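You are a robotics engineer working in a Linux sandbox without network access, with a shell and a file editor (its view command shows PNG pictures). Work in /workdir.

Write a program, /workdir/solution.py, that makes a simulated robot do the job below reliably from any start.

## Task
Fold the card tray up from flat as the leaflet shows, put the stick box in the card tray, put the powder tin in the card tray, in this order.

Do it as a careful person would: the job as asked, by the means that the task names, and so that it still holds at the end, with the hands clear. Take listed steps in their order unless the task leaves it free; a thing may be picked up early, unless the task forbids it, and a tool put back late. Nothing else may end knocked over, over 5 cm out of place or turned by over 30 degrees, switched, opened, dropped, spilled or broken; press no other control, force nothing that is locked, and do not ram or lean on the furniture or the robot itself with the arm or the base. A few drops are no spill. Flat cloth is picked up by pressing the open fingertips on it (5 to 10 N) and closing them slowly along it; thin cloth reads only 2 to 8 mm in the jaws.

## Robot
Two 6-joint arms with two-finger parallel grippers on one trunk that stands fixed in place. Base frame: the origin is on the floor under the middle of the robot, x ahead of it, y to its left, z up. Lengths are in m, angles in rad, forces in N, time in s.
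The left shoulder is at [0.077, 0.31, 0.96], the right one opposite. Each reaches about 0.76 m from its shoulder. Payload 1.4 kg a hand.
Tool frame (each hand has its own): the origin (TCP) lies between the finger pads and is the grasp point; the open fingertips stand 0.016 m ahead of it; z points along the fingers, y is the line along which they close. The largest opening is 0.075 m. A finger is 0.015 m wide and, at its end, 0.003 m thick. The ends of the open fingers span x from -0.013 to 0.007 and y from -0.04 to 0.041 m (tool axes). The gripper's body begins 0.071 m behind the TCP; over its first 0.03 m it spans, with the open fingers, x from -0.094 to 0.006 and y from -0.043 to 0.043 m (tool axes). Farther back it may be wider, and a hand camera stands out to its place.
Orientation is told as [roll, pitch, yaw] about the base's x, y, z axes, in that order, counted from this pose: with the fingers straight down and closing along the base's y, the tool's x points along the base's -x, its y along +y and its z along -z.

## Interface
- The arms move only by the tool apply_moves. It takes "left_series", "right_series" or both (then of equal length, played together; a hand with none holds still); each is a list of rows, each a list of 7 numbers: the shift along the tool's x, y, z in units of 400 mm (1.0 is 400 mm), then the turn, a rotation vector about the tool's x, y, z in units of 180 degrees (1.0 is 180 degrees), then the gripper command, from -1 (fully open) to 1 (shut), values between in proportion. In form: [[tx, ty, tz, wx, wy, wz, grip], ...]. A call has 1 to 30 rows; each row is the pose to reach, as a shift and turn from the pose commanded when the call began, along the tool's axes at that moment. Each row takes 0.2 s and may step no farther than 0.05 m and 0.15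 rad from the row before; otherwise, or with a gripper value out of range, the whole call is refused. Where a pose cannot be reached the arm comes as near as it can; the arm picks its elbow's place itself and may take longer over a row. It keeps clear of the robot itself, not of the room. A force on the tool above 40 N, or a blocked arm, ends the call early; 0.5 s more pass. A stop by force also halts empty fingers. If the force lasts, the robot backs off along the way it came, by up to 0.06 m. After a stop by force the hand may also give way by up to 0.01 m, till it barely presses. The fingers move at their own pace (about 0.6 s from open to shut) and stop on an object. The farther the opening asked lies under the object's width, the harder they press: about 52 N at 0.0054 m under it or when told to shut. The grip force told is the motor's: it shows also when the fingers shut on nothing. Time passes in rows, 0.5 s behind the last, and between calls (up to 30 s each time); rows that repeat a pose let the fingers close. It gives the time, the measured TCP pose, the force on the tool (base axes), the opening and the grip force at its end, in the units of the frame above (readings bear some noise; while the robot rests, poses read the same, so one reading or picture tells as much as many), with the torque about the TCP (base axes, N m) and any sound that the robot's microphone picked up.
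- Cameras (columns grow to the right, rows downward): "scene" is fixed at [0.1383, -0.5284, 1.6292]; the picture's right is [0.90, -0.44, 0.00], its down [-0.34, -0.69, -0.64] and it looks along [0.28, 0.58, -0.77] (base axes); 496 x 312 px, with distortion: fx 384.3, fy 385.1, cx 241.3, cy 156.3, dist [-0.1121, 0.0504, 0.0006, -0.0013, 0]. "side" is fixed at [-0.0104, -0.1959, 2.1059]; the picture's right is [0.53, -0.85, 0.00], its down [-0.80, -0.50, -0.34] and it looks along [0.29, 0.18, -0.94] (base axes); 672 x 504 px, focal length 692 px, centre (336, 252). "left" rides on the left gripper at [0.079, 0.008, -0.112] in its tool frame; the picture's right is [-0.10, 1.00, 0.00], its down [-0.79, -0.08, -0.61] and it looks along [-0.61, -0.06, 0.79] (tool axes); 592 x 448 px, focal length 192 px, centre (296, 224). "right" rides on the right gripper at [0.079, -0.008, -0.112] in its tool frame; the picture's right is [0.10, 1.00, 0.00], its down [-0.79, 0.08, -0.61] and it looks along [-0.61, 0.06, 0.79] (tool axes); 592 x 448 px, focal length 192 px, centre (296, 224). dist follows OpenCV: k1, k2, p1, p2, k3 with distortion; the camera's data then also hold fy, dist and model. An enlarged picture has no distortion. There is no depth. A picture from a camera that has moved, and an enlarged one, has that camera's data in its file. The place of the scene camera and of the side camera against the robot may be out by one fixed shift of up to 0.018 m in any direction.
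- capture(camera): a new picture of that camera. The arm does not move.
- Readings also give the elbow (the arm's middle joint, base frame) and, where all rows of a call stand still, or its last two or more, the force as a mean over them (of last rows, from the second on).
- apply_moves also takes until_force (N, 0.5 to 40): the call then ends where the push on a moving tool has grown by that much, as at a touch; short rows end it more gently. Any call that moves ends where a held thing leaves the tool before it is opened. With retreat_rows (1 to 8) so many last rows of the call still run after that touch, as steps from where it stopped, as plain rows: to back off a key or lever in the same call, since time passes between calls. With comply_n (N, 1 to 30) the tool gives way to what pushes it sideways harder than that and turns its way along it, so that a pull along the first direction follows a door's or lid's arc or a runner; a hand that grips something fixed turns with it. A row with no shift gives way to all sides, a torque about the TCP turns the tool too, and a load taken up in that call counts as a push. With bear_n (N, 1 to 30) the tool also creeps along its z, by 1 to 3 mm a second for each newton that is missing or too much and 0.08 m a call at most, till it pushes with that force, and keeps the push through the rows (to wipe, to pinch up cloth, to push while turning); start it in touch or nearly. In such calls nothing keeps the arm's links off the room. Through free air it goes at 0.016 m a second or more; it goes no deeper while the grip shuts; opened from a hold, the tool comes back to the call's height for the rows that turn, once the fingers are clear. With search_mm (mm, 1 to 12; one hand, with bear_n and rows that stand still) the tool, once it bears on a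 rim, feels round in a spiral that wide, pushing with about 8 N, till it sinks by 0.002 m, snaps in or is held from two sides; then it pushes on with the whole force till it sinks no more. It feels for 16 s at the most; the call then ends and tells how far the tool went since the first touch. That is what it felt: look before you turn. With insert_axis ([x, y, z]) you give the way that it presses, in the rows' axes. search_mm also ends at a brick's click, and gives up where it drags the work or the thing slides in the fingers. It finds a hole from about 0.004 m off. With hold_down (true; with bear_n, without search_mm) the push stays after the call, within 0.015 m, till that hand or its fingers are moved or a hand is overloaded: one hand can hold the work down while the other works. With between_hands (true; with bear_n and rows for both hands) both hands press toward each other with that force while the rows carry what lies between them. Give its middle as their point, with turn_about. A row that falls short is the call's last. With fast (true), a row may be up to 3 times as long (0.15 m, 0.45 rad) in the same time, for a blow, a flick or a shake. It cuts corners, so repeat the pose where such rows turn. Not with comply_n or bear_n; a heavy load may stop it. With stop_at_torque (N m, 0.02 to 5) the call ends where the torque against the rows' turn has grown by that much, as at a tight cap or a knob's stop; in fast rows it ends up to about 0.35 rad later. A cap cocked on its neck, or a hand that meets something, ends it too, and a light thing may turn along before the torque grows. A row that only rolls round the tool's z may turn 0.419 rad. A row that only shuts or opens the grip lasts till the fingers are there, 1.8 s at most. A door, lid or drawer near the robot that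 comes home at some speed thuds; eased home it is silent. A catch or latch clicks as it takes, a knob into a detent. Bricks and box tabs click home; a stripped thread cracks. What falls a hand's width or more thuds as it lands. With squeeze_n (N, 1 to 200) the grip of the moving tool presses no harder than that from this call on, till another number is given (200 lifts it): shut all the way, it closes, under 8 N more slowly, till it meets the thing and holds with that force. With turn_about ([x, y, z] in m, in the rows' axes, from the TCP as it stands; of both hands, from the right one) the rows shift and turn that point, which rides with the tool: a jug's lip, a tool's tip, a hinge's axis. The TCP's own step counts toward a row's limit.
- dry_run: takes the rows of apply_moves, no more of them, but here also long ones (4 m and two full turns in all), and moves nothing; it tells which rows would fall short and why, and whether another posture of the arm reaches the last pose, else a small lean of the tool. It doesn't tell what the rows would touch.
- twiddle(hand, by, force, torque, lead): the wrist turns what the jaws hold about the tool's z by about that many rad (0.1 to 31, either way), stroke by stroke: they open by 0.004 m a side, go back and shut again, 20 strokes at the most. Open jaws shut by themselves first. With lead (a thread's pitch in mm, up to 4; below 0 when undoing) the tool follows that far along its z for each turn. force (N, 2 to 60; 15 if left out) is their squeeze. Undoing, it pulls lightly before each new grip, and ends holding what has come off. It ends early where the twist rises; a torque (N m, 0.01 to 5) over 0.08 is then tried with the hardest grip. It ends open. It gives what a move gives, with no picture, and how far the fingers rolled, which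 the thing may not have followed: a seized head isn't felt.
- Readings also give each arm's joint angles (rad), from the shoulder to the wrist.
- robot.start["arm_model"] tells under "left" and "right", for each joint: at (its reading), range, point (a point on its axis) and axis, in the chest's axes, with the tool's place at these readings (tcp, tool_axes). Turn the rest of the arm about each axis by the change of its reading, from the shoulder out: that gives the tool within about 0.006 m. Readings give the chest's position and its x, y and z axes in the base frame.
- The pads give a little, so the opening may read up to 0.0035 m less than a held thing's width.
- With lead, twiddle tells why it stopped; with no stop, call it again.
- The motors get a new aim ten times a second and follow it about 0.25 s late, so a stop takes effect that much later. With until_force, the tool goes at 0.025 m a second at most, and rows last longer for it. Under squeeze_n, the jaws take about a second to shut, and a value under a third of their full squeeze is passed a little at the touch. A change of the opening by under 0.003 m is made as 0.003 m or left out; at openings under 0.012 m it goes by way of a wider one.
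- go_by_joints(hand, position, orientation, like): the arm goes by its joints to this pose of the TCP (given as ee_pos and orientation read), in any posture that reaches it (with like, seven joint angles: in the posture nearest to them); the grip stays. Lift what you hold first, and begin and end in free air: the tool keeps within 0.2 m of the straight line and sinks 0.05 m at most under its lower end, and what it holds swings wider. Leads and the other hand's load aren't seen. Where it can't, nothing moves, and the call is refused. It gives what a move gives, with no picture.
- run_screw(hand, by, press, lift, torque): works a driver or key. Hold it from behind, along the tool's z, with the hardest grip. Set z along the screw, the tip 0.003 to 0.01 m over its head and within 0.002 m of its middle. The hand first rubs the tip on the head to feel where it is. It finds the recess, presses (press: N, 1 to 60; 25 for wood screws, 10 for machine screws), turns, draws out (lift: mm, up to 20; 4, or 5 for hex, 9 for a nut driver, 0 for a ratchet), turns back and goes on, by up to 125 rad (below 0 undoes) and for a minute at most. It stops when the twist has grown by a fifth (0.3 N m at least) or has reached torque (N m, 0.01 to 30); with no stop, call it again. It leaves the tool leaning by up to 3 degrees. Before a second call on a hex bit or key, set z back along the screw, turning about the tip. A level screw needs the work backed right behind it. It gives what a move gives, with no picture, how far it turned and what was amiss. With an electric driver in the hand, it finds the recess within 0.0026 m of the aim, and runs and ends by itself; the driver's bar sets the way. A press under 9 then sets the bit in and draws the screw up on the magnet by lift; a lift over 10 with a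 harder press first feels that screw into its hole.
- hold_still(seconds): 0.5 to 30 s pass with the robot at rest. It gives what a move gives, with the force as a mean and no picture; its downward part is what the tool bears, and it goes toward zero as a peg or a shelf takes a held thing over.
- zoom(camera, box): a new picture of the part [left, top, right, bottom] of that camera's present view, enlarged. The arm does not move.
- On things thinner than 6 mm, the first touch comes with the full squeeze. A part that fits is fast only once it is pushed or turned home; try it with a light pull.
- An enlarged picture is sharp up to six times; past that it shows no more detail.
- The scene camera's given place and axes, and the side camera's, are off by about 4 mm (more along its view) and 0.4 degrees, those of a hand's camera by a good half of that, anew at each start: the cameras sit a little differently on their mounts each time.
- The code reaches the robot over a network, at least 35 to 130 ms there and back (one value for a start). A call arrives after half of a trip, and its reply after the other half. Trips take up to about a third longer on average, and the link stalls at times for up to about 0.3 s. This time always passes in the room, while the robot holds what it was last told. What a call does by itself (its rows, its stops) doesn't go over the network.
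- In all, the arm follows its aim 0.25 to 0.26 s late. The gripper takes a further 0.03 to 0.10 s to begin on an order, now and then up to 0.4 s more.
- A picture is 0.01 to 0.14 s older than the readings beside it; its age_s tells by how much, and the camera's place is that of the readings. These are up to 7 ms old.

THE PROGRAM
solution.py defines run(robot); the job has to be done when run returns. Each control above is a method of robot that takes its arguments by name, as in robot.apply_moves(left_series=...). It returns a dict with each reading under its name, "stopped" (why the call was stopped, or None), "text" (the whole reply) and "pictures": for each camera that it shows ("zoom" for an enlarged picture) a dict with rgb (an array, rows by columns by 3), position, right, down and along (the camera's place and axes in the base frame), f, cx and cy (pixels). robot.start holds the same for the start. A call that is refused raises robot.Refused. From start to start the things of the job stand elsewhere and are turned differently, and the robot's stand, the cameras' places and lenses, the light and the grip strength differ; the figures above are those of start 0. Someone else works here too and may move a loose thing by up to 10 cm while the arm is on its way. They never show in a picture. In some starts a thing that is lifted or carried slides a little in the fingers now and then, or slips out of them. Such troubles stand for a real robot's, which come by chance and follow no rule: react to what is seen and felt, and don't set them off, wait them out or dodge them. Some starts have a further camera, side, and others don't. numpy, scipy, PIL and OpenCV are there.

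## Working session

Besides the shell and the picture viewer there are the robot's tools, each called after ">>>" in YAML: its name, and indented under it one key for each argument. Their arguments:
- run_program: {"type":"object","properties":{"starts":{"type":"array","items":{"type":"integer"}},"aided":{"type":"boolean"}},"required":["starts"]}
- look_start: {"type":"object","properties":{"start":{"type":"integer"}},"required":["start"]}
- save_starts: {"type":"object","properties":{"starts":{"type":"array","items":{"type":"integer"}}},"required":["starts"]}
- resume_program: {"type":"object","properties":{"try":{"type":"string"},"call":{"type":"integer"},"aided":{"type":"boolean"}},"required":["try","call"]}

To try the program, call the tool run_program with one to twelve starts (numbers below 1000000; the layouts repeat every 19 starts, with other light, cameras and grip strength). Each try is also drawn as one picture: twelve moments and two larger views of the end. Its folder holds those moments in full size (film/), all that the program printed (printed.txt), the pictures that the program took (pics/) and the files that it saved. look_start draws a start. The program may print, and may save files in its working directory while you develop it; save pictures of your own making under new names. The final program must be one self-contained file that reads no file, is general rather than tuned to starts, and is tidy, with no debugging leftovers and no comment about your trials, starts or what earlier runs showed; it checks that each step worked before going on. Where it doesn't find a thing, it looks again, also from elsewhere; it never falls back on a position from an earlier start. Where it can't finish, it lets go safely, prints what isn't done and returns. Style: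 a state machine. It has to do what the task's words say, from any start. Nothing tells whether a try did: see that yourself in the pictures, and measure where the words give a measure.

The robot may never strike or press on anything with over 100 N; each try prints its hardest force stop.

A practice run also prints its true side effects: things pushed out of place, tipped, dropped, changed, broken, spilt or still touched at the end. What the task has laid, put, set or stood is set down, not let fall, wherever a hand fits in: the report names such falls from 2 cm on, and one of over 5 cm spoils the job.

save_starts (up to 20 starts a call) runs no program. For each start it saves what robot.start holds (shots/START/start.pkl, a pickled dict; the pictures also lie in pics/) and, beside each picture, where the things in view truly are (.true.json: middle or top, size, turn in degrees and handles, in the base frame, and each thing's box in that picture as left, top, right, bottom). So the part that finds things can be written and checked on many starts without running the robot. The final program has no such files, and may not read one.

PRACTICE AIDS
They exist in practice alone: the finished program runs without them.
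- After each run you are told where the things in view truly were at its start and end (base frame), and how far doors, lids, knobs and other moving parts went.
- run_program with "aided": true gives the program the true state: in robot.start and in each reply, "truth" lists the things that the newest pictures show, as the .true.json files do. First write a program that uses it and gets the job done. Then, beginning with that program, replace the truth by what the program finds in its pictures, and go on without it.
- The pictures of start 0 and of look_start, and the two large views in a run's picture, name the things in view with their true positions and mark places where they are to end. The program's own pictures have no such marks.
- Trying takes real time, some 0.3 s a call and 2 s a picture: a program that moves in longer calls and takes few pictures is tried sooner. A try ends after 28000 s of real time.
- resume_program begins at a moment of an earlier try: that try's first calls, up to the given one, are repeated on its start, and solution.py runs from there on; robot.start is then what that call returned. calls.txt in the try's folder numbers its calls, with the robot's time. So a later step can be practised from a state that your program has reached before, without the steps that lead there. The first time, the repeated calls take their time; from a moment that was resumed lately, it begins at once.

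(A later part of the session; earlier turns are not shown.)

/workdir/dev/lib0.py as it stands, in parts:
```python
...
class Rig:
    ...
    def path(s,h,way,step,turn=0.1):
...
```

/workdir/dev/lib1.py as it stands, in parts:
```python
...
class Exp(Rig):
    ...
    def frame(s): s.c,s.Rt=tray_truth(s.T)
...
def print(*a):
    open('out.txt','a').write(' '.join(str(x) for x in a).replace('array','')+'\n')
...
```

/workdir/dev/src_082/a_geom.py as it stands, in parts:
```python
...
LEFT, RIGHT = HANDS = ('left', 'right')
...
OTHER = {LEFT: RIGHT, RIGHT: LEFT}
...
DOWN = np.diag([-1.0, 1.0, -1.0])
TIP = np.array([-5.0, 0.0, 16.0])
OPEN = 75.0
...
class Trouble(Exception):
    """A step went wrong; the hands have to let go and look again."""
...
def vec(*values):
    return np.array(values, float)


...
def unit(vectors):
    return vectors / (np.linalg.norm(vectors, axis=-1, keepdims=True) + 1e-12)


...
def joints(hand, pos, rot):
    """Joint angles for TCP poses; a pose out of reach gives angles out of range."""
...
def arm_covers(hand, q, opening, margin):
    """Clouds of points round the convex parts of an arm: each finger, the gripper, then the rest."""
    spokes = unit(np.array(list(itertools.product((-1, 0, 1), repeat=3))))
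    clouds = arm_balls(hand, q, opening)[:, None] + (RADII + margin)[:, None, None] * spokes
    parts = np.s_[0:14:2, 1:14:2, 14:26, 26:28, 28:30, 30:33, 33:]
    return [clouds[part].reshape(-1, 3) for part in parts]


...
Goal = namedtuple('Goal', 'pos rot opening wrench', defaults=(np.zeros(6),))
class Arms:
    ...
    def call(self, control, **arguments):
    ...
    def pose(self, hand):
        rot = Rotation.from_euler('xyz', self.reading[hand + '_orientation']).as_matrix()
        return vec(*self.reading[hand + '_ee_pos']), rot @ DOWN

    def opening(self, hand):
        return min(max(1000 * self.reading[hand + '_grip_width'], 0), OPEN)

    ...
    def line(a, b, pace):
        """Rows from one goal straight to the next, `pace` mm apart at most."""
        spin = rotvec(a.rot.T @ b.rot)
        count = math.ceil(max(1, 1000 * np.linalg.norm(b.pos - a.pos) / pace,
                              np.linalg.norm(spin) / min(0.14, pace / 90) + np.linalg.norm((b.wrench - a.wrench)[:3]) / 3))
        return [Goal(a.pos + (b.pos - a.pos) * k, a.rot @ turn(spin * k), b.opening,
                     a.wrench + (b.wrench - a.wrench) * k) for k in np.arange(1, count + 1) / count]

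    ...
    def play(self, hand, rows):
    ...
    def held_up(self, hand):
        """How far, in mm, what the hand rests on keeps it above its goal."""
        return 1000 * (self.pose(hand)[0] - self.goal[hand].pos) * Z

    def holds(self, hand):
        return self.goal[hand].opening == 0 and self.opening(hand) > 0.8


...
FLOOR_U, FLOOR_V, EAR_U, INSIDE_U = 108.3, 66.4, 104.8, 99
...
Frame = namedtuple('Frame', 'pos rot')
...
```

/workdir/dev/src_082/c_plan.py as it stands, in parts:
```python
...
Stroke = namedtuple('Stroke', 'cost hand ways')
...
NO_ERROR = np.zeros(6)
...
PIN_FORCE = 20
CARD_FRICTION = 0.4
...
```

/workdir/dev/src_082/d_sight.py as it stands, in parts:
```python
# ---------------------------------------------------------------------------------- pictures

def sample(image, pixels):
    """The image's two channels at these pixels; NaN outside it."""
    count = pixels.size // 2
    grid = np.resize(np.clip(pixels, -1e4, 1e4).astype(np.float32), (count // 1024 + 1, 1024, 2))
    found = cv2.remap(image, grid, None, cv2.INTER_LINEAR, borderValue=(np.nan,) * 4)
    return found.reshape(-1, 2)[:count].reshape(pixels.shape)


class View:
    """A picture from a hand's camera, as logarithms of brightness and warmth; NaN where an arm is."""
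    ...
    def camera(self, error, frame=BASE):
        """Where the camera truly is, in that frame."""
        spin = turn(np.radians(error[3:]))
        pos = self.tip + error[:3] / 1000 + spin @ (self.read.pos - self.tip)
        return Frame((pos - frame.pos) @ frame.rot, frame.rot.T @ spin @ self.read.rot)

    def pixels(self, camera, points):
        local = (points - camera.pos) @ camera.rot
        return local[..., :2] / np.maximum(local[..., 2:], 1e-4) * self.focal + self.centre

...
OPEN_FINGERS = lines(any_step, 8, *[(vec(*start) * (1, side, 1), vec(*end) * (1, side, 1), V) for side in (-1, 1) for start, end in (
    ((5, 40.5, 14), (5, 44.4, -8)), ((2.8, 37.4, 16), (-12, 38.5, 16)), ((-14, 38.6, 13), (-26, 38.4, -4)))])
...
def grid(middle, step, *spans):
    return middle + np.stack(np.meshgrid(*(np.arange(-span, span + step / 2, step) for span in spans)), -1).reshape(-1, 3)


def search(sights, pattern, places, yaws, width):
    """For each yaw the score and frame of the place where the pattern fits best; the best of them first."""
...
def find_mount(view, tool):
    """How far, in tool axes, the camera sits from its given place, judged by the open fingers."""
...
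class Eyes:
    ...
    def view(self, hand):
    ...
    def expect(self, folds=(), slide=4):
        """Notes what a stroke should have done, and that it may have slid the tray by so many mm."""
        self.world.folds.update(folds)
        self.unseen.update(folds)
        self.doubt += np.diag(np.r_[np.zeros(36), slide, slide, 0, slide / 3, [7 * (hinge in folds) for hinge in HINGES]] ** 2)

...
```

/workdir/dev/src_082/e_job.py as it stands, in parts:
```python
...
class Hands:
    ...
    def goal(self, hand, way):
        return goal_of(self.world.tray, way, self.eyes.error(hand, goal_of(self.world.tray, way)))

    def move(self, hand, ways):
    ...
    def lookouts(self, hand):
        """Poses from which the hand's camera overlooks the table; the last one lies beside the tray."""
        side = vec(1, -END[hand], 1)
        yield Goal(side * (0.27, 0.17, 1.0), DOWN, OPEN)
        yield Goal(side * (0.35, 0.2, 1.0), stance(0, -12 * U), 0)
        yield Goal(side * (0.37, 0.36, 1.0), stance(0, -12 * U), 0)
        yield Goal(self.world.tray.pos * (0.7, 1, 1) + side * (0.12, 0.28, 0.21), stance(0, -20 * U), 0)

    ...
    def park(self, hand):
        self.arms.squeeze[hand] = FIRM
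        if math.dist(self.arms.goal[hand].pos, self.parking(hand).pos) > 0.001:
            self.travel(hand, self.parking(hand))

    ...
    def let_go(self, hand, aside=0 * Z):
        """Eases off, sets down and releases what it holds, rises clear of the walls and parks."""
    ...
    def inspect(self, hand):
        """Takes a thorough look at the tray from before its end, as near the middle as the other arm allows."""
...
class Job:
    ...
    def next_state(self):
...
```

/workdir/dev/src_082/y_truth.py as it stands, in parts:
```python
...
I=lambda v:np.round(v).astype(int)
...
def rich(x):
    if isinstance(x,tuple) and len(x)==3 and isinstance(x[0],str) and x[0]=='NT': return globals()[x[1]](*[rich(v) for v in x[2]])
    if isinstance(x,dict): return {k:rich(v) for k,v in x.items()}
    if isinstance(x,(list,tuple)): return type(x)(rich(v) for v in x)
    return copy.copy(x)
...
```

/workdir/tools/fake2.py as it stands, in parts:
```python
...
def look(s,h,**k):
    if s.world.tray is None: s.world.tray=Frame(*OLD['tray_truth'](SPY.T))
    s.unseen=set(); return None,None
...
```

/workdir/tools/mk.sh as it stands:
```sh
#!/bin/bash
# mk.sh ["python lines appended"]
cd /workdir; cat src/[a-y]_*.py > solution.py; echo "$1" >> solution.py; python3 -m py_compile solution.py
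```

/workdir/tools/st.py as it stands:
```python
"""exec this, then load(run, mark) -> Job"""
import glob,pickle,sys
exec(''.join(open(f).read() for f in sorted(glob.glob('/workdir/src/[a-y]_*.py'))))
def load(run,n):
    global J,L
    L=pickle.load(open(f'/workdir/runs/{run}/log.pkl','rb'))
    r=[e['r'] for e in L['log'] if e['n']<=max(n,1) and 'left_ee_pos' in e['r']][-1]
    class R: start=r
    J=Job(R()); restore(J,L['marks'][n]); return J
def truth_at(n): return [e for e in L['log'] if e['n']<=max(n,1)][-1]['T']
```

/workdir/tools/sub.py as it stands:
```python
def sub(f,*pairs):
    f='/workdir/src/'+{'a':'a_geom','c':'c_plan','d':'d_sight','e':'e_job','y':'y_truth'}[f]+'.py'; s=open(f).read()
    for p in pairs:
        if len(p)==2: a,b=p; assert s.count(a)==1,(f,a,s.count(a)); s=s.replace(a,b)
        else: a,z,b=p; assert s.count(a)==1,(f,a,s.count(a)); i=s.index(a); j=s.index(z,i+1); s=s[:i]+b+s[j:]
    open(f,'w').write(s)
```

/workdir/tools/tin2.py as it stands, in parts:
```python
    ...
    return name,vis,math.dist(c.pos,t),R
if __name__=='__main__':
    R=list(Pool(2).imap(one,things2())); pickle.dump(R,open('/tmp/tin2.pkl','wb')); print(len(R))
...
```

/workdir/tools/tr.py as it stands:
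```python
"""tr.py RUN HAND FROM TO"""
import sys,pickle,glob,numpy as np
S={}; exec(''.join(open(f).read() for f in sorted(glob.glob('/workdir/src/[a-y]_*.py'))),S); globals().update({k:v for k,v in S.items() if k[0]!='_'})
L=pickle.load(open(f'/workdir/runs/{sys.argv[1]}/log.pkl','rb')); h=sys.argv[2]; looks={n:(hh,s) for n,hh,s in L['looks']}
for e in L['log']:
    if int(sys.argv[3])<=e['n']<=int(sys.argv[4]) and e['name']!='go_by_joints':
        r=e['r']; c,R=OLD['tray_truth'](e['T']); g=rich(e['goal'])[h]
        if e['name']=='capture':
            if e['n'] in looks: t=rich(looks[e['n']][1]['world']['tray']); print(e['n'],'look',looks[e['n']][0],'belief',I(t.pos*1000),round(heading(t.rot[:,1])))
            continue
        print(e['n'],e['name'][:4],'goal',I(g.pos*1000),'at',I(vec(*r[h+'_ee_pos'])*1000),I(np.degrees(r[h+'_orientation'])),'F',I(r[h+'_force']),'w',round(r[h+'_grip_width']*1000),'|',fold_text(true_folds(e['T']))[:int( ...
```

View /tmp/m.png

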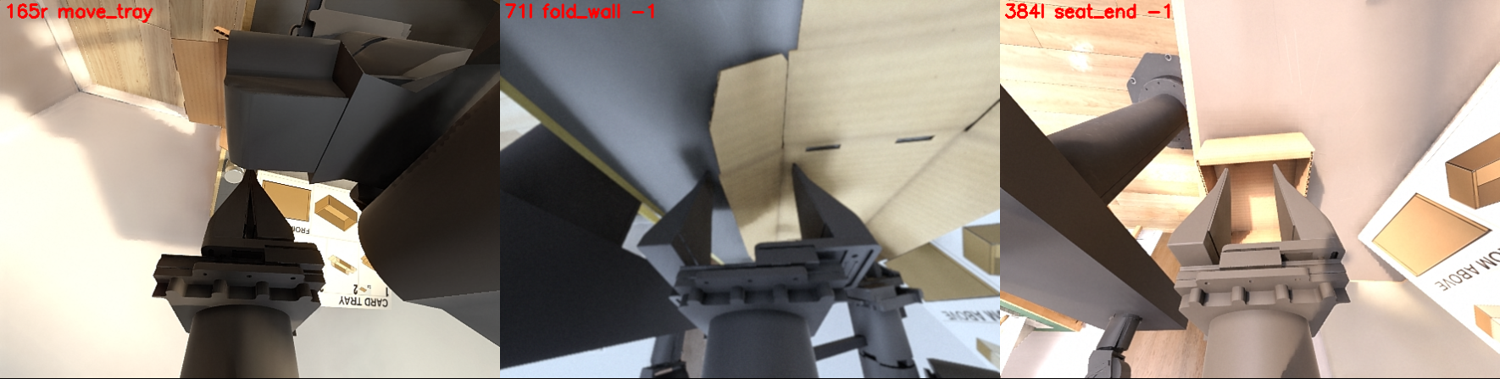

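```bash
cd /workdir && cat > tools/zerr.py <<'E'
"""mounts, and height by which hands stood above their goal while pressing (floor/wall pins, catch, seat)"""
exec(open('/workdir/tools/st.py').read())
for f in sorted(sum((glob.glob(f'/workdir/runs/{a}*/log.pkl') for a in sys.argv[1:]),[])):
    run=f.split('/')[-2]; L0=pickle.load(open(f,'rb')); n=max(L0['marks']); J=load(run,n)
    z={h:[] for h in HANDS}
    for h in HANDS:
        for k,g in itertools.groupby(L['log'],key=lambda e:e['state']):
            if k[:6] in('crease','fold_w','seat_e'):
                prev=None
                for e in g:
                    if 'left_ee_pos' not in e['r']: continue
                    G=rich(e['goal'])[h]
                    if G.wrench[2]<-5 and prev is not None and (k[:6]!='fold_w' or G.wrench[2]<-16):
                        ref=G if k[:4]=='seat' or G.wrench[2]>-10 else prev
                        z[h].append(k[0]+'%d'%round(1000*(e['r'][h+'_ee_pos'][2]-ref.pos[2]))); break
                    prev=G
    print(run[-7:],*[f"| {I(J.eyes.mount[h]*1000)} {' '.join(z[h])}" for h in HANDS])
E
python3 tools/zerr.py 080 082 | tr -s ' '
```

```text
start57 | [-5 1 4] c2 f-4 s-2 | [ 3 -2 0] c-3 f0 s-2
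start59 | [-1 -1 1] c4 f0 s-3 | [ 2 -2 -1] c-1 f-1 s-1
start62 | [-4 -1 2] c-2 f-6 s-3 | [ 0 -3 2] c3 f0 s-3
start63 | [-2 0 4] c8 f0 s-5 | [ 1 -1 3] c-1 f-2 s-2
start65 | [-2 3 -2] c-6 f-1 s-3 | [ 0 -2 7] c4 f0 s1
start68 | [ 1 1 -3] | [ 0 -1 -3] 
start69 | [-2 0 -2] c-3 f-6 f0 s-2 | [-1 0 1] c2 f-2 s-3
start71 | [-4 -1 1] c1 f-6 s-5 | [1 0 1] c-10 f-4 f-3 s-3
start72 | [-5 0 2] c6 s-3 | [ 0 -3 0] c-5 f-3 f0 s-1
start74 | [3 2 1] c9 s-2 | [ 3 -5 -2] c3 f0 f0 s1
start75 | [ 0 -1 2] c3 s-4 | [ 3 -2 1] c-1 f-2 f1 s-2
start77 | [-2 0 1] c4 f2 f3 s1 | [-1 -1 1] c3 f0 f1 f2 f3 s-1
start79 | [-2 1 3] c6 s-3 | [0 2 0] c-1 f-2 f-2 s-3
start80 | [-3 4 3] c4 f-1 s-4 | [ 2 -2 0] c-5 f-2 s-3
start83 | [-5 -2 3] c2 s-4 | [-1 -1 -1] c-2 f-1 f-1 s-4
start85 | [-1 0 3] c-6 s-3 | [ 2 -1 0] c3 f-2 f1 s-1
start86 | [ 0 1 -3] c5 | [-2 0 -3] c0 f-1 f1
start87 | [-1 -4 -1] c0 f-1 | [9 2 7] c5 f4
start89 | [-2 0 0] c-3 s-6 | [-4 -1 2] c6 f-2 f0 s-3
start92 | [-2 0 3] c2 f0 f1 s0 | [1 1 3] c0 s-2
```

```bash
cd /workdir && cat tools/pics.py; cat > tools/mounts.py <<'E'
exec(open('/workdir/tools/st.py').read())
from PIL import Image
def views(run):
    L=pickle.load(open(f'/workdir/runs/{run}/log.pkl','rb')); files=sorted(glob.glob(f'/workdir/runs/{run}/pics/*.png')); files=[f for f in files if not f.split('/')[-1].startswith('000')]
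    caps=[e for e in L['log'] if e['name']=='capture']; assert len(caps)==len(files),(len(caps),len(files)); byn={e['n']:f for e,f in zip(caps,files)}
    for e in L['log']:
        if 'left_ee_pos' in e['r']: r=e['r']
        if e['name']=='capture':
            h,p=next(iter(e['r']['pictures'].items()))
            if r[h+'_grip_width']>0.0735:
                tool=Frame(vec(*r[h+'_ee_pos']),Rotation.from_euler('xyz',r[h+'_orientation']).as_matrix()@DOWN)
                yield e['n'],h,View(dict(p,rgb=np.array(Image.open(byn[e['n']]).convert('RGB'))),tool.pos+tool.rot@TIP/1000),tool
if __name__=='__main__':
  for run in sys.argv[1:]:
    out={h:[] for h in HANDS}
    for n,h,v,t in views(run): out[h].append(f'{n}{I(1000*find_mount(v,t))}')
    for h in HANDS: print(run,h,re.sub(' +',' ',' '.join(out[h][:9])))
E
python3 tools/mounts.py 082_start87 080_start65 080_start57 080_start74; python3 tools/pics.py 082_start87 "4," 1 590
```

```text
exec(open('/workdir/tools/vis.py').read())
# pics.py run "calls" cols width
want=eval(sys.argv[2]); ims=[]
for e,h,v,st,f in captures(sys.argv[1]):
    if e['n'] in want:
        im=cv2.imread(f); cv2.putText(im,f"{e['n']}{h[0]} {e['state']}",(5,20),0,.7,(0,0,255),2); ims.append(im)
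sheet(ims,int(sys.argv[3]),w=int(sys.argv[4]))
082_start87 left 3[-1 -4 -1] 13[-1 -4 -1] 36[-1 -4 0] 39[-1 -4 -1] 68[-1 -4 -1] 71[-1 -4 -1] 133[-1 -4 -2] 135[-1 -4 -2] 184[-1 -4 -1]
082_start87 right 4[9 2 7] 211[ 2 2 -2] 214[ 2 2 -3] 216[ 2 3 -3] 297[ 2 2 -2] 299[ 2 2 -3] 314[ 2 2 -2] 316[ 2 2 -2] 331[ 1 2 -2]
080_start65 left 3[-2 3 -2] 93[-2 3 -5] 95[-1 3 -2] 327[-2 3 -3] 330[-1 3 -3] 332[ 2 5 -10] 391[-1 3 -4]
080_start65 right 4[ 0 -2 7] 13[ 0 -2 6] 16[ 0 -1 7] 41[ 0 -1 7] 43[ 0 -1 7] 121[ 0 -1 7] 123[ 0 -1 7] 207[ 0 -2 7] 209[ 5 -6 -3]
080_start57 left 3[-5 1 4] 13[-4 1 3] 37[-6 1 4] 39[-5 1 4] 110[-5 1 4] 112[-5 1 3] 322[-5 1 3] 325[-5 1 4] 327[-5 1 3]
080_start57 right 4[ 3 -2 0] 83[ 2 -2 1] 85[ 3 -2 0] 193[ 3 -2 0] 195[ 3 -2 -1] 406[ 2 -2 1]
080_start74 left 3[3 2 1] 13[3 2 1] 34[3 2 0] 37[3 2 0] 39[3 2 0] 92[3 2 0] 94[ 4 2 -2] 119[3 2 0] 121[3 2 1]
080_start74 right 4[ 3 -5 -2] 201[ 4 -5 -3] 203[ 7 -7 -9] 480[ 4 -4 -2]
```

View /tmp/m.png

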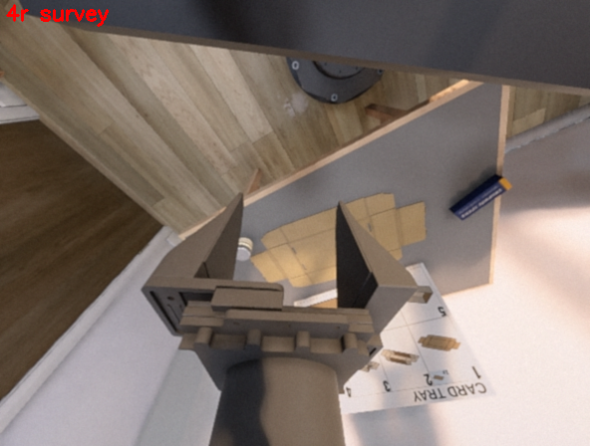

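```bash
cd /workdir && cat > /tmp/a.py <<'E'
__name__='x'
exec(open('/workdir/tools/mounts.py').read())
shifts=grid(0*Z,0.001,*[0.008]*3); d2=((shifts*1000)**2).sum(1)
def vol(view,camera):
    P=OPEN_FINGERS; points=shifts[:,None]+P.points/1000; outward=P.outward/1000
    inside,outside=(view.pixels(camera,points+w*outward) for w in(-.25,.25)); blur=.7*unit(outside-inside)
    m=P.judge(sample(view.tones,inside-blur)-sample(view.tones,outside+blur)); return np.nanmean(m,1)
res=[]
for run in [f.split('/')[-2] for f in sorted(glob.glob('/workdir/runs/08[02]*/log.pkl'))]:
    V_={h:[] for h in HANDS}; first={}
    for n,h,v,t in views(run):
        if len(V_[h])<7: V_[h].append(vol(v,v.camera(NO_ERROR,t))); first.setdefault(h,(v,t))
    for h in HANDS:
        v,t=first[h]; p=dict(rgb=np.array(Image.open(f'/workdir/runs/{run}/pics/000_{h}.png').convert('RGB')),f=v.focal,cx=v.centre[0]+.5,cy=v.centre[1]+.5,position=v.read.pos,right=v.read.rot[:,0],down=v.read.rot[:,1],along=v.read.rot[:,2])
        s=vol(View(p,v.tip),v.camera(NO_ERROR,t)); ref=shifts[(sum(V_[h])+s).argmax()]
        far=np.linalg.norm(shifts-ref,axis=1)>0.0045
        row=[]
        for X in (V_[h][0],s,(V_[h][0]+s)/2,(V_[h][0]+s)/2-0.0007*d2):
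            row+=[round(1000*math.dist(shifts[X.argmax()],ref)),round(100*(X[~far].max()-X[far].max()))]
        res.append(row)
        if max(row[::2])>2 or min(row[1::2])<2: print(run,h,I(-1000*ref),row)
res=np.array(res); print(res.mean(0),res.min(0),res.max(0))
E
python3 /tmp/a.py
```

```text
082_start87 right [ 2  2 -3] [11, -3, 1, 5, 1, 4, 1, 4]
[ 0.875  9.85   0.625 10.5    0.55  10.65   0.65  12.075] [ 0 -3  0  3  0  4  0  4] [11 17  2 24  2 23  2 24]
```

```bash
cd /workdir && cat > /tmp/p.py <<'E'
import sys; sys.path.insert(0,'/workdir/tools')
from sub import sub
sub('c',("yield Stroke(back / 3 + (25 - lean) / 2, LEFT","yield Stroke((back + 25 - lean) / 2, LEFT"),
("PIN_FORCE = 20\n",""),
("def pin_ways(across):","def pin_ways(across, force):"),("opening, point, -PIN_FORCE * Z)","opening, point, -force * Z)"),
("pin_ways((-40, -20, 0, 20))","pin_ways((-40, -20, 0, 20), 17)"),("pin_ways([sv * (FLOOR_V + 25)])","pin_ways([sv * (FLOOR_V + 25)], 20)"),
("CARD_FRICTION = 0.4\n","PINNED_FRICTION = 8\n"),("/ (CARD_FRICTION * PIN_FORCE)","/ PINNED_FRICTION"))
sub('d',("def find_mount(view, tool):","def find_mount(sights):"),
("""        shifts = grid(shift, step, *[8 * step] * 3)
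        shift = search([(view, view.camera(NO_ERROR, tool))], OPEN_FINGERS, shifts, [0], 0.25)[0][1].pos
""","""        shift = search(sights, OPEN_FINGERS, grid(shift, step, *[8 * step] * 3), [0], 0.25)[0][1].pos
"""),
("    def view(self, hand):","    def expect(",'''    def view(self, hand, masked=True):
        arms = self.arms
        picture, tool = arms.call('capture', camera=hand)['pictures'][hand], Frame(*arms.pose(hand))
        own, other = (arm_covers(each, joints(each, *arms.pose(each)), arms.opening(each), margin)
                      for each, margin in ((hand, 0.006), (OTHER[hand], 0.008)))
        return View(picture, tool.pos + tool.rot @ TIP / 1000, tool.rot @ self.mount.get(hand, 0 * Z), (own[:4] + other) * masked)

    def own_fingers(self, hand):
        """A view that shows the fingers, and its camera in the tool's frame."""
        view = self.view(hand, masked=False)
        return view, view.camera(NO_ERROR, Frame(*self.arms.pose(hand)))

'''))
sub('e',("""        self.move(hand, ways[shut + 1:])
""","""        depth = self.arms.held_up(hand)
        self.move(hand, [way._replace(at=way.at + depth * (way.opening == 0)) for way in ways[shut + 1:]])
"""),
("""        self.eyes.look(hand, thoroughly=True)
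        self.park(hand)
""","""        try:
            self.eyes.look(hand, thoroughly=True)
        finally:
            self.park(hand)
"""),
("""        if world.bench is None:
            return self.survey,
""","""        for hand in HANDS:
            if hand not in self.eyes.mount:
                return self.calibrate, hand
        if world.bench is None:
            return self.survey,
"""),
("    def survey(self):",'''    def calibrate(self, hand):
        """Finds how the camera sits on this hand, from the open fingers against several backgrounds."""
        sights = [self.eyes.own_fingers(hand)]
        for lookout in list(itertools.islice(self.hands.lookouts(hand), 3))[::-1]:
            self.arms.go(hand, lookout._replace(opening=OPEN))
            sights.append(self.eyes.own_fingers(hand))
        self.eyes.mount[hand] = find_mount(sights)

    def survey(self):'''),
("arms.play(hand, arms.line(arms.goal[hand], lookout, 30))","arms.go(hand, lookout)"),
("""        self.hands.inspect(OTHER[hand])
        for _ in range(3):
            start, held""","""        for _ in range(4):
            with contextlib.suppress(Lost):
                self.hands.inspect(OTHER[hand])
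            start, held"""),
("""            arms.play(hand, [goal for goal, _, _ in rows])
            self.hands.inspect(OTHER[hand])
""","""            arms.play(hand, [goal for goal, _, _ in rows])
"""),
("""            for hand in sorted(HANDS, key=lambda each: each == self.hands.holder):
                self.hands.let_go(hand)
""","""            self.hands.free()
"""),
("""        for hand in HANDS * (self.world.bench is not None):
            with contextlib.suppress(Trouble):
                self.hands.let_go(hand)
""","""        if self.world.bench is not None:
            with contextlib.suppress(Trouble):
                self.hands.free()
"""),
("Frees both hands, the working one first, and looks","Frees both hands and looks"),
("    def unpin(self):",'''    def free(self):
        """Lets go with both hands: with the holding one last, unless it bars the other's way."""
        first, last = sorted(HANDS, key=lambda hand: (hand == self.holder, self.arms.holds(hand)))
        try:
            self.let_go(first)
        except Trouble:
            self.let_go(last)
            last = first
        self.let_go(last)

    def unpin(self):'''),
("""                with contextlib.suppress(Trouble):
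                    sights.append""","""                with contextlib.suppress(Lost):
                    sights.append"""),
("""                state[0](*state[1:])
                state = self.next_state()
""","""                state[0](*state[1:])
                before, state = state, self.next_state()
                self.world.failed += self.hands.begun[:1] * (state == before and self.attempt > 0)
"""))
sub('d',("raise Trouble('the tray is out of sight')","raise Lost('the tray is out of sight')"),("raise Trouble(f'the {hand} camera does not","raise Lost(f'the {hand} camera does not"))
sub('a',("def vec(*values):",'''class Lost(Trouble):
    """A camera does not find the tray."""


def vec(*values):'''),
("    def nudge(self, hand,","""    def go(self, hand, goal, pace=30):
        self.play(hand, self.line(self.goal[hand], goal, pace))

    def nudge(self, hand,"""),
("self.play(hand, self.line(goal, Goal(pos, rot, goal.opening if opening is None else opening), pace))","self.go(hand, Goal(pos, rot, goal.opening if opening is None else opening), pace)"))
E
python3 /tmp/p.py; grep -n "mount" tools/fake2.py | head; tools/mk.sh "STATE=('082_start77',122); STOP_AFTER='fold_wall'; MAX_TROUBLE=1"
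```

```text
(no output)
```

>>> resume_program:
  try: "082_start77"
  call: 122
  aided: true

```text
start 77: the program ran to its end; ended at 419 s after 28 calls; force stops 0; side effects: card tray is still touched; picture: runs/083_start77/film.png
truly, at the start (base frame, m): card tray middle [0.328, 0.004, 0.734], turned -53.0 degrees; stick box middle [0.454, 0.35, 0.743], turned -176.0 degrees; card tray inside top [0.331, 0.007, 0.735], turned -53.0 degrees; powder tin middle [0.492, -0.265, 0.754], turned -172.0 degrees; card tray left back ear middle [0.323, 0.169, 0.734], turned to 0.0 degrees (shut 90.0, open 0.0); card tray back wall middle [0.405, 0.061, 0.734], turned to 0.0 degrees (shut 90.0, open 0.0); card tray left outer wall middle [0.246, 0.115, 0.734], turned to 0.0 degrees (shut 90.0, open 0.0); card tray left wall top middle [0.227, 0.141, 0.734], turned to 0.0 degrees (shut 90.0, open 0.0); card tray left inner wall middle [0.208, 0.166, 0.734], turned to 0.0 degrees (shut 90.0, open 0.0); card tray left front ear middle [0.172, 0.056, 0.734], turned to 0.0 degrees (shut 90.0, open 0.0); card tray front wall middle [0.251, -0.053, 0.734], turned to 0.0 degrees (shut 90.0, open 0.0); card tray right back ear middle [0.484, -0.048, 0.734], turned to 0.0 degrees (shut 90.0, open 0.0); card tray right outer wall middle [0.409, -0.106, 0.734], turned to 0.0 degrees (shut 90.0, open 0.0); leaflet middle [0.624, -0.028, 0.865], turned -88.0 degrees; card tray right wall top middle [0.429, -0.132, 0.734], turned to 0.0 degrees (shut 90.0, open 0.0); card tray right front ear middle [0.332, -0.16, 0.734], turned to 0.0 degrees (shut 90.0, open 0.0)
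truly, at the end (base frame, m): card tray middle [0.37, -0.011, 0.734], turned -95.0 degrees; stick box middle [0.454, 0.35, 0.743], turned -176.0 degrees; card tray inside top [0.374, -0.011, 0.735], turned -95.0 degrees; powder tin middle [0.492, -0.265, 0.754], turned -172.0 degrees; card tray front wall middle [0.301, -0.005, 0.763], turned to 83.7 degrees (shut 90.0, open 0.0); card tray back wall middle [0.438, -0.017, 0.763], turned to 87.2 degrees (shut 90.0, open 0.0); card tray left outer wall middle [0.382, 0.126, 0.734], turned to 0.0 degrees (shut 90.0, open 0.0); card tray left front ear middle [0.312, 0.13, 0.761], turned to -1.2 degrees (shut 90.0, open 0.0); card tray left back ear middle [0.456, 0.116, 0.761], turned to -13.0 degrees (shut 90.0, open 0.0); card tray left wall top middle [0.385, 0.159, 0.734], turned to -0.0 degrees (shut 90.0, open 0.0); card tray left inner wall middle [0.388, 0.19, 0.734], turned to -0.0 degrees (shut 90.0, open 0.0); card tray right outer wall middle [0.358, -0.148, 0.734], turned to 0.0 degrees (shut 90.0, open 0.0); card tray right front ear middle [0.289, -0.139, 0.761], turned to -1.2 degrees (shut 90.0, open 0.0); card tray right back ear middle [0.433, -0.151, 0.761], turned to -13.0 degrees (shut 90.0, open 0.0); card tray right wall top middle [0.355, -0.18, 0.734], turned to -0.0 degrees (shut 90.0, open 0.0); card tray right inner wall middle [0.353, -0.212, 0.734], turned to -0.0 degrees (shut 90.0, open 0.0)
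truly, parts that move: card tray left back ear turns from 90 (shut) to 0 (open) degrees: 0 at the start, -27.9 to 0 on the way, -13 at the end; card tray back wall turns from 90 (shut) to 0 (open) degrees: 0 at the start, 0 to 146.7 on the way, 87.2 at the end; card tray left outer wall turns from 90 (shut) to 0 (open) degrees: 0 at the start, 0 to 2.8 on the way, 0 at the end; card tray left wall top turns from 90 (shut) to 0 (open) degrees: 0 at the start, 0 to 0 on the way, -0 at the end; card tray left inner wall turns from 90 (shut) to 0 (open) degrees: 0 at the start, 0 to 0 on the way, -0 at the end; card tray left front ear turns from 90 (shut) to 0 (open) degrees: 0 at the start, -12.8 to 0.1 on the way, -1.2 at the end; card tray front wall turns from 90 (shut) to 0 (open) degrees: 0 at the start, 0 to 140.9 on the way, 83.7 at the end; card tray right back ear turns from 90 (shut) to 0 (open) degrees: 0 at the start, -27.9 to 0 on the way, -13 at the end
```

```bash
cd /workdir && cat runs/083*/out.txt | cut -c1-250;  python3 tools/tr.py 083_start77 right 137 144; python3 tools/tr.py 083_start77 left 138 142
```

```text
122 fold_wall 1 room 16 r [80 123]180[0 0] pin [-50 -20]120[-23 -13] | W 84 87 L e -1 -13 R e -1 -13 @[370 -11] -5 
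END 150 sim 419 real 111 cpu 7
137 appl goal [444 -97 778] at [445 -98 766] [ 1  3 91] F [ 9  6 -7] w 2 | W 84 90  [377 -10 732] -1 t 0
138 hold goal [444 -97 778] at [445 -98 766] [ 1  3 91] F [ 6  3 -5] w 2 | W 84 90  [377 -10 732] -1 t 0
139 appl goal [422 -97 763] at [ 428 -100  760] [-27   3  89] F [ 8  4 -6] w 2 | W 84 118 [375 -11 732] -2 t 1
140 hold goal [422 -97 763] at [ 428 -100  760] [-27   3  89] F [ 6  3 -6] w 2 | W 84 118 [375 -11 732] -2 t 1
141 appl goal [383 -97 763] at [ 383 -102  763] [-19   4  89] F [ 2 -2 16] w 29 | W 84 141 [370 -11 732] -5 t 0
142 hold goal [383 -97 763] at [ 381 -102  761] [-19   3  89] F [ 3 -2 14] w 29 | W 84 147 [370 -11 732] -5 t 0
143 appl goal [450 -97 843] at [449 -99 841] [ 2  3 90] F [ 0  0 -3] w 50 | W 84 87  [370 -11 732] -5 t 0
144 look right belief [384  -5 731] 0
138 hold goal [360  39 753] at [361  38 753] [-26   1  27] F [ 0 -1 14] w 39 | W 84 90  [377 -10 732] -1 t 0
139 appl goal [360  39 753] at [360  36 754] [-26   2  27] F [ 0 -2 13] w 39 | W 84 118 [375 -11 732] -2 t 1
140 hold goal [360  39 753] at [360  36 754] [-26   2  27] F [ 0 -2 11] w 39 | W 84 118 [375 -11 732] -2 t 1
141 appl goal [360  39 753] at [359  39 753] [-26   1  27] F [-1 -2 12] w 39 | W 84 141 [370 -11 732] -5 t 0
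142 hold goal [360  39 753] at [359  39 753] [-26   1  27] F [ 0 -1 13] w 39 | W 84 147 [370 -11 732] -5 t 0
```

```bash
cd /workdir
tools/mk.sh "MAX_TROUBLE=8" && cp -r src dev/src_084
```

```text
(no output)
```

>>> run_program:
  starts: [95,96,97,101,103,105,106,107,108,112]
  aided: true

```text
start 95: the program ran to its end; ended at 1057 s after 440 calls; force stops 0; side effects: none; picture: runs/084_start95/film.png
truly, at the start (base frame, m): card tray middle [0.354, -0.007, 0.734], turned -119.0 degrees; stick box middle [0.44, 0.239, 0.744], turned -17.0 degrees; card tray inside top [0.358, -0.009, 0.736], turned -119.0 degrees; powder tin middle [0.508, -0.298, 0.755], turned -16.0 degrees; card tray left front ear middle [0.336, 0.156, 0.734], turned to 0.0 degrees (shut 90.0, open 0.0); card tray left outer wall middle [0.42, 0.114, 0.734], turned to 0.0 degrees (shut 90.0, open 0.0); card tray left wall top middle [0.436, 0.142, 0.734], turned to 0.0 degrees (shut 90.0, open 0.0); card tray left inner wall middle [0.451, 0.17, 0.734], turned to 0.0 degrees (shut 90.0, open 0.0); card tray front wall middle [0.27, 0.039, 0.734], turned to 0.0 degrees (shut 90.0, open 0.0); card tray left back ear middle [0.502, 0.066, 0.734], turned to 0.0 degrees (shut 90.0, open 0.0); card tray back wall middle [0.438, -0.053, 0.734], turned to 0.0 degrees (shut 90.0, open 0.0); card tray right front ear middle [0.207, -0.08, 0.734], turned to 0.0 degrees (shut 90.0, open 0.0); leaflet middle [0.673, 0.016, 0.865], turned -88.0 degrees; card tray right outer wall middle [0.288, -0.128, 0.734], turned to 0.0 degrees (shut 90.0, open 0.0); card tray right inner wall middle [0.257, -0.184, 0.734], turned to 0.0 degrees (shut 90.0, open 0.0); card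 tray right wall top middle [0.273, -0.156, 0.734], turned to 0.0 degrees (shut 90.0, open 0.0)
truly, at the end (base frame, m): card tray middle [0.37, -0.049, 0.734], turned -88.0 degrees; stick box middle [0.364, -0.016, 0.747], turned -88.0 degrees; card tray inside top [0.374, -0.049, 0.736], turned -88.0 degrees; powder tin middle [0.371, -0.11, 0.758], turned 76.0 degrees; card tray right wall top middle [0.374, -0.154, 0.792], turned to 87.8 degrees (shut 90.0, open 0.0); card tray right front ear middle [0.338, -0.155, 0.762], turned to 89.6 degrees (shut 90.0, open 0.0); card tray right outer wall middle [0.374, -0.157, 0.764], turned to 89.5 degrees (shut 90.0, open 0.0); card tray right inner wall middle [0.374, -0.15, 0.764], turned to 91.5 degrees (shut 90.0, open 0.0); card tray right back ear middle [0.411, -0.153, 0.762], turned to 89.6 degrees (shut 90.0, open 0.0); card tray left wall top middle [0.366, 0.056, 0.792], turned to 88.3 degrees (shut 90.0, open 0.0); card tray front wall middle [0.304, -0.051, 0.763], turned to 90.1 degrees (shut 90.0, open 0.0); card tray left front ear middle [0.33, 0.055, 0.762], turned to 89.6 degrees (shut 90.0, open 0.0); card tray left outer wall middle [0.366, 0.06, 0.764], turned to 89.5 degrees (shut 90.0, open 0.0); card tray left inner wall middle [0.367, 0.052, 0.764], turned to 91.0 degrees (shut 90.0, open 0.0); card tray left back ear middle [0.403, 0.058, 0.762], turned to 89.6 degrees (shut 90.0, open 0.0); card tray back wall middle [0.437, -0.046, 0.763], turned to 89.5 degrees (shut 90.0, open 0.0)
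truly, parts that move: card tray left front ear turns from 90 (shut) to 0 (open) degrees: 0 at the start, -13.5 to 153.1 on the way, 89.6 at the end; card tray left outer wall turns from 90 (shut) to 0 (open) degrees: 0 at the start, 0 to 90.5 on the way, 89.5 at the end; card tray left wall top turns from 90 (shut) to 0 (open) degrees: 0 at the start, 0 to 99.7 on the way, 88.3 at the end; card tray left inner wall turns from 90 (shut) to 0 (open) degrees: 0 at the start, 0 to 112.7 on the way, 91 at the end; card tray front wall turns from 90 (shut) to 0 (open) degrees: 0 at the start, 0 to 141.2 on the way, 90.1 at the end; card tray left back ear turns from 90 (shut) to 0 (open) degrees: 0 at the start, -28.1 to 153 on the way, 89.6 at the end; card tray back wall turns from 90 (shut) to 0 (open) degrees: 0 at the start, 0 to 147 on the way, 89.5 at the end; card tray right front ear turns from 90 (shut) to 0 (open) degrees: 0 at the start, -13.5 to 156.3 on the way, 89.6 at the end
Done.

start 96: the program ran to its end; ended at 1229 s after 498 calls; force stops 1, the hardest at 40 N; side effects: none; picture: runs/084_start96/film.png
truly, at the start (base frame, m): card tray middle [0.328, 0.004, 0.74], turned -53.0 degrees; stick box middle [0.454, 0.35, 0.75], turned -176.0 degrees; card tray inside top [0.331, 0.007, 0.742], turned -53.0 degrees; powder tin middle [0.493, -0.265, 0.761], turned -172.0 degrees; card tray right front ear middle [0.332, -0.16, 0.74], turned to 0.0 degrees (shut 90.0, open 0.0); card tray front wall middle [0.251, -0.053, 0.74], turned to 0.0 degrees (shut 90.0, open 0.0); card tray right outer wall middle [0.41, -0.106, 0.74], turned to 0.0 degrees (shut 90.0, open 0.0); card tray right wall top middle [0.429, -0.132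, 0.74], turned to 0.0 degrees (shut 90.0, open 0.0); card tray right inner wall middle [0.448, -0.158, 0.74], turned to 0.0 degrees (shut 90.0, open 0.0); card tray right back ear middle [0.484, -0.048, 0.74], turned to 0.0 degrees (shut 90.0, open 0.0); card tray back wall middle [0.405, 0.061, 0.74], turned to 0.0 degrees (shut 90.0, open 0.0); card tray left front ear middle [0.172, 0.056, 0.74], turned to 0.0 degrees (shut 90.0, open 0.0); card tray left outer wall middle [0.246, 0.115, 0.74], turned to 0.0 degrees (shut 90.0, open 0.0); card tray left wall top middle [0.227, 0.141, 0.74], turned to 0.0 degrees (shut 90.0, open 0.0); leaflet middle [0.624, -0.028, 0.872], turned -88.0 degrees; card tray left back ear middle [0.323, 0.169, 0.74], turned to 0.0 degrees (shut 90.0, open 0.0)
truly, at the end (base frame, m): card tray middle [0.354, 0.002, 0.74], turned -91.0 degrees; stick box middle [0.351, 0.029, 0.753], turned 89.0 degrees; card tray inside top [0.358, 0.002, 0.742], turned -91.0 degrees; powder tin middle [0.348, -0.066, 0.764], turned -82.0 degrees; card tray left wall top middle [0.356, 0.107, 0.799], turned to 88.3 degrees (shut 90.0, open 0.0); card tray right wall top middle [0.352, -0.103, 0.799], turned to 88.3 degrees (shut 90.0, open 0.0); card tray left front ear middle [0.319, 0.108, 0.769], turned to 89.6 degrees (shut 90.0, open 0.0); card tray right front ear middle [0.315, -0.102, 0.769], turned to 89.6 degrees (shut 90.0, open 0.0); card tray left outer wall middle [0.356, 0.111, 0.77], turned to 89.5 degrees (shut 90.0, open 0.0); card tray right outer wall middle [0.352, -0.106, 0.77], turned to 89.5 degrees (shut 90.0, open 0.0); card tray left inner wall middle [0.356, 0.104, 0.77], turned to 91.0 degrees (shut 90.0, open 0.0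); card tray right inner wall middle [0.352, -0.099, 0.77], turned to 91.0 degrees (shut 90.0, open 0.0); card tray right back ear middle [0.389, -0.104, 0.769], turned to 89.6 degrees (shut 90.0, open 0.0); card tray left back ear middle [0.393, 0.107, 0.769], turned to 89.6 degrees (shut 90.0, open 0.0); card tray front wall middle [0.287, 0.003, 0.77], turned to 89.5 degrees (shut 90.0, open 0.0); card tray back wall middle [0.421, 0.001, 0.77], turned to 89.4 degrees (shut 90.0, open 0.0)
truly, parts that move: card tray right front ear turns from 90 (shut) to 0 (open) degrees: 0 at the start, -23.6 to 152.1 on the way, 89.6 at the end; card tray front wall turns from 90 (shut) to 0 (open) degrees: 0 at the start, 0 to 144.8 on the way, 89.5 at the end; card tray right outer wall turns from 90 (shut) to 0 (open) degrees: 0 at the start, 0 to 90.8 on the way, 89.5 at the end; card tray right wall top turns from 90 (shut) to 0 (open) degrees: 0 at the start, 0 to 99.2 on the way, 88.3 at the end; card tray right inner wall turns from 90 (shut) to 0 (open) degrees: 0 at the start, 0 to 107.1 on the way, 91 at the end; card tray right back ear turns from 90 (shut) to 0 (open) degrees: 0 at the start, -12.4 to 153.8 on the way, 89.6 at the end; card tray back wall turns from 90 (shut) to 0 (open) degrees: 0 at the start, 0 to 140.7 on the way, 89.4 at the end; card tray left front ear turns from 90 (shut) to 0 (open) degrees: 0 at the start, -23.6 to 151.9 on the way, 89.6 at the end
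fold_wall: the right arm stopped short: stopped in row 2 (left hand): the force on the tool passed its limit at 40 N (the readings are from after the stop); the commanded pose is now the measured one
Done.

start 97: the program ran to its end; ended at 1142 s after 458 calls; force stops 0; side effects: none; picture: runs/084_start97/film.png
truly, at the start (base frame, m): card tray middle [0.306, -0.031, 0.745], turned 88.0 degrees; stick box middle [0.438, 0.179, 0.755], turned -53.0 degrees; card tray inside top [0.302, -0.031, 0.747], turned 88.0 degrees; powder tin middle [0.386, -0.413, 0.766], turned 52.0 degrees; card tray left inner wall middle [0.298, -0.233, 0.745], turned to 0.0 degrees (shut 90.0, open 0.0); card tray left wall top middle [0.3, -0.201, 0.745], turned to 0.0 degrees (shut 90.0, open 0.0); card tray right outer wall middle [0.312, 0.106, 0.745], turned to 0.0 degrees (shut 90.0, open 0.0); card tray left outer wall middle [0.301, -0.169, 0.745], turned to 0.0 degrees (shut 90.0, open 0.0); card tray right back ear middle [0.217, 0.107, 0.745], turned to 0.0 degrees (shut 90.0, open 0.0); card tray right wall top middle [0.313, 0.138, 0.745], turned to 0.0 degrees (shut 90.0, open 0.0); card tray back wall middle [0.211, -0.028, 0.745], turned to 0.0 degrees (shut 90.0, open 0.0); card tray left front ear middle [0.395, -0.17, 0.745], turned to 0.0 degrees (shut 90.0, open 0.0); card tray right inner wall middle [0.314, 0.17, 0.745], turned to 0.0 degrees (shut 90.0, open 0.0); card tray left back ear middle [0.207, -0.162, 0.745], turned to 0.0 degrees (shut 90.0, open 0.0); card tray right front ear middle [0.406, 0.099, 0.745], turned to 0.0 degrees (shut 90.0, open 0.0); card tray front wall middle [0.402, -0.035, 0.745], turned to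 0.0 degrees (shut 90.0, open 0.0)
truly, at the end (base frame, m): card tray middle [0.352, -0.034, 0.745], turned 80.0 degrees; stick box middle [0.353, -0.002, 0.758], turned -100.0 degrees; card tray inside top [0.348, -0.034, 0.747], turned 80.0 degrees; powder tin middle [0.336, -0.095, 0.769], turned 131.0 degrees; card tray left wall top middle [0.333, -0.138, 0.803], turned to 88.8 degrees (shut 90.0, open 0.0); card tray left outer wall middle [0.332, -0.141, 0.774], turned to 89.5 degrees (shut 90.0, open 0.0); card tray left back ear middle [0.296, -0.131, 0.773], turned to 89.6 degrees (shut 90.0, open 0.0); card tray left inner wall middle [0.333, -0.134, 0.775], turned to 90.5 degrees (shut 90.0, open 0.0); card tray left front ear middle [0.369, -0.144, 0.773], turned to 89.6 degrees (shut 90.0, open 0.0); card tray right wall top middle [0.37, 0.069, 0.803], turned to 89.1 degrees (shut 90.0, open 0.0); card tray right back ear middle [0.334, 0.076, 0.773], turned to 89.6 degrees (shut 90.0, open 0.0); card tray right outer wall middle [0.371, 0.072, 0.774], turned to 89.5 degrees (shut 90.0, open 0.0); card tray right inner wall middle [0.37, 0.065, 0.775], turned to 90.1 degrees (shut 90.0, open 0.0); card tray back wall middle [0.286, -0.022, 0.774], turned to 89.4 degrees (shut 90.0, open 0.0); card tray front wall middle [0.417, -0.046, 0.774], turned to 89.6 degrees (shut 90.0, open 0.0); leaflet middle [0.614, -0.071, 0.876], turned -98.0 degrees
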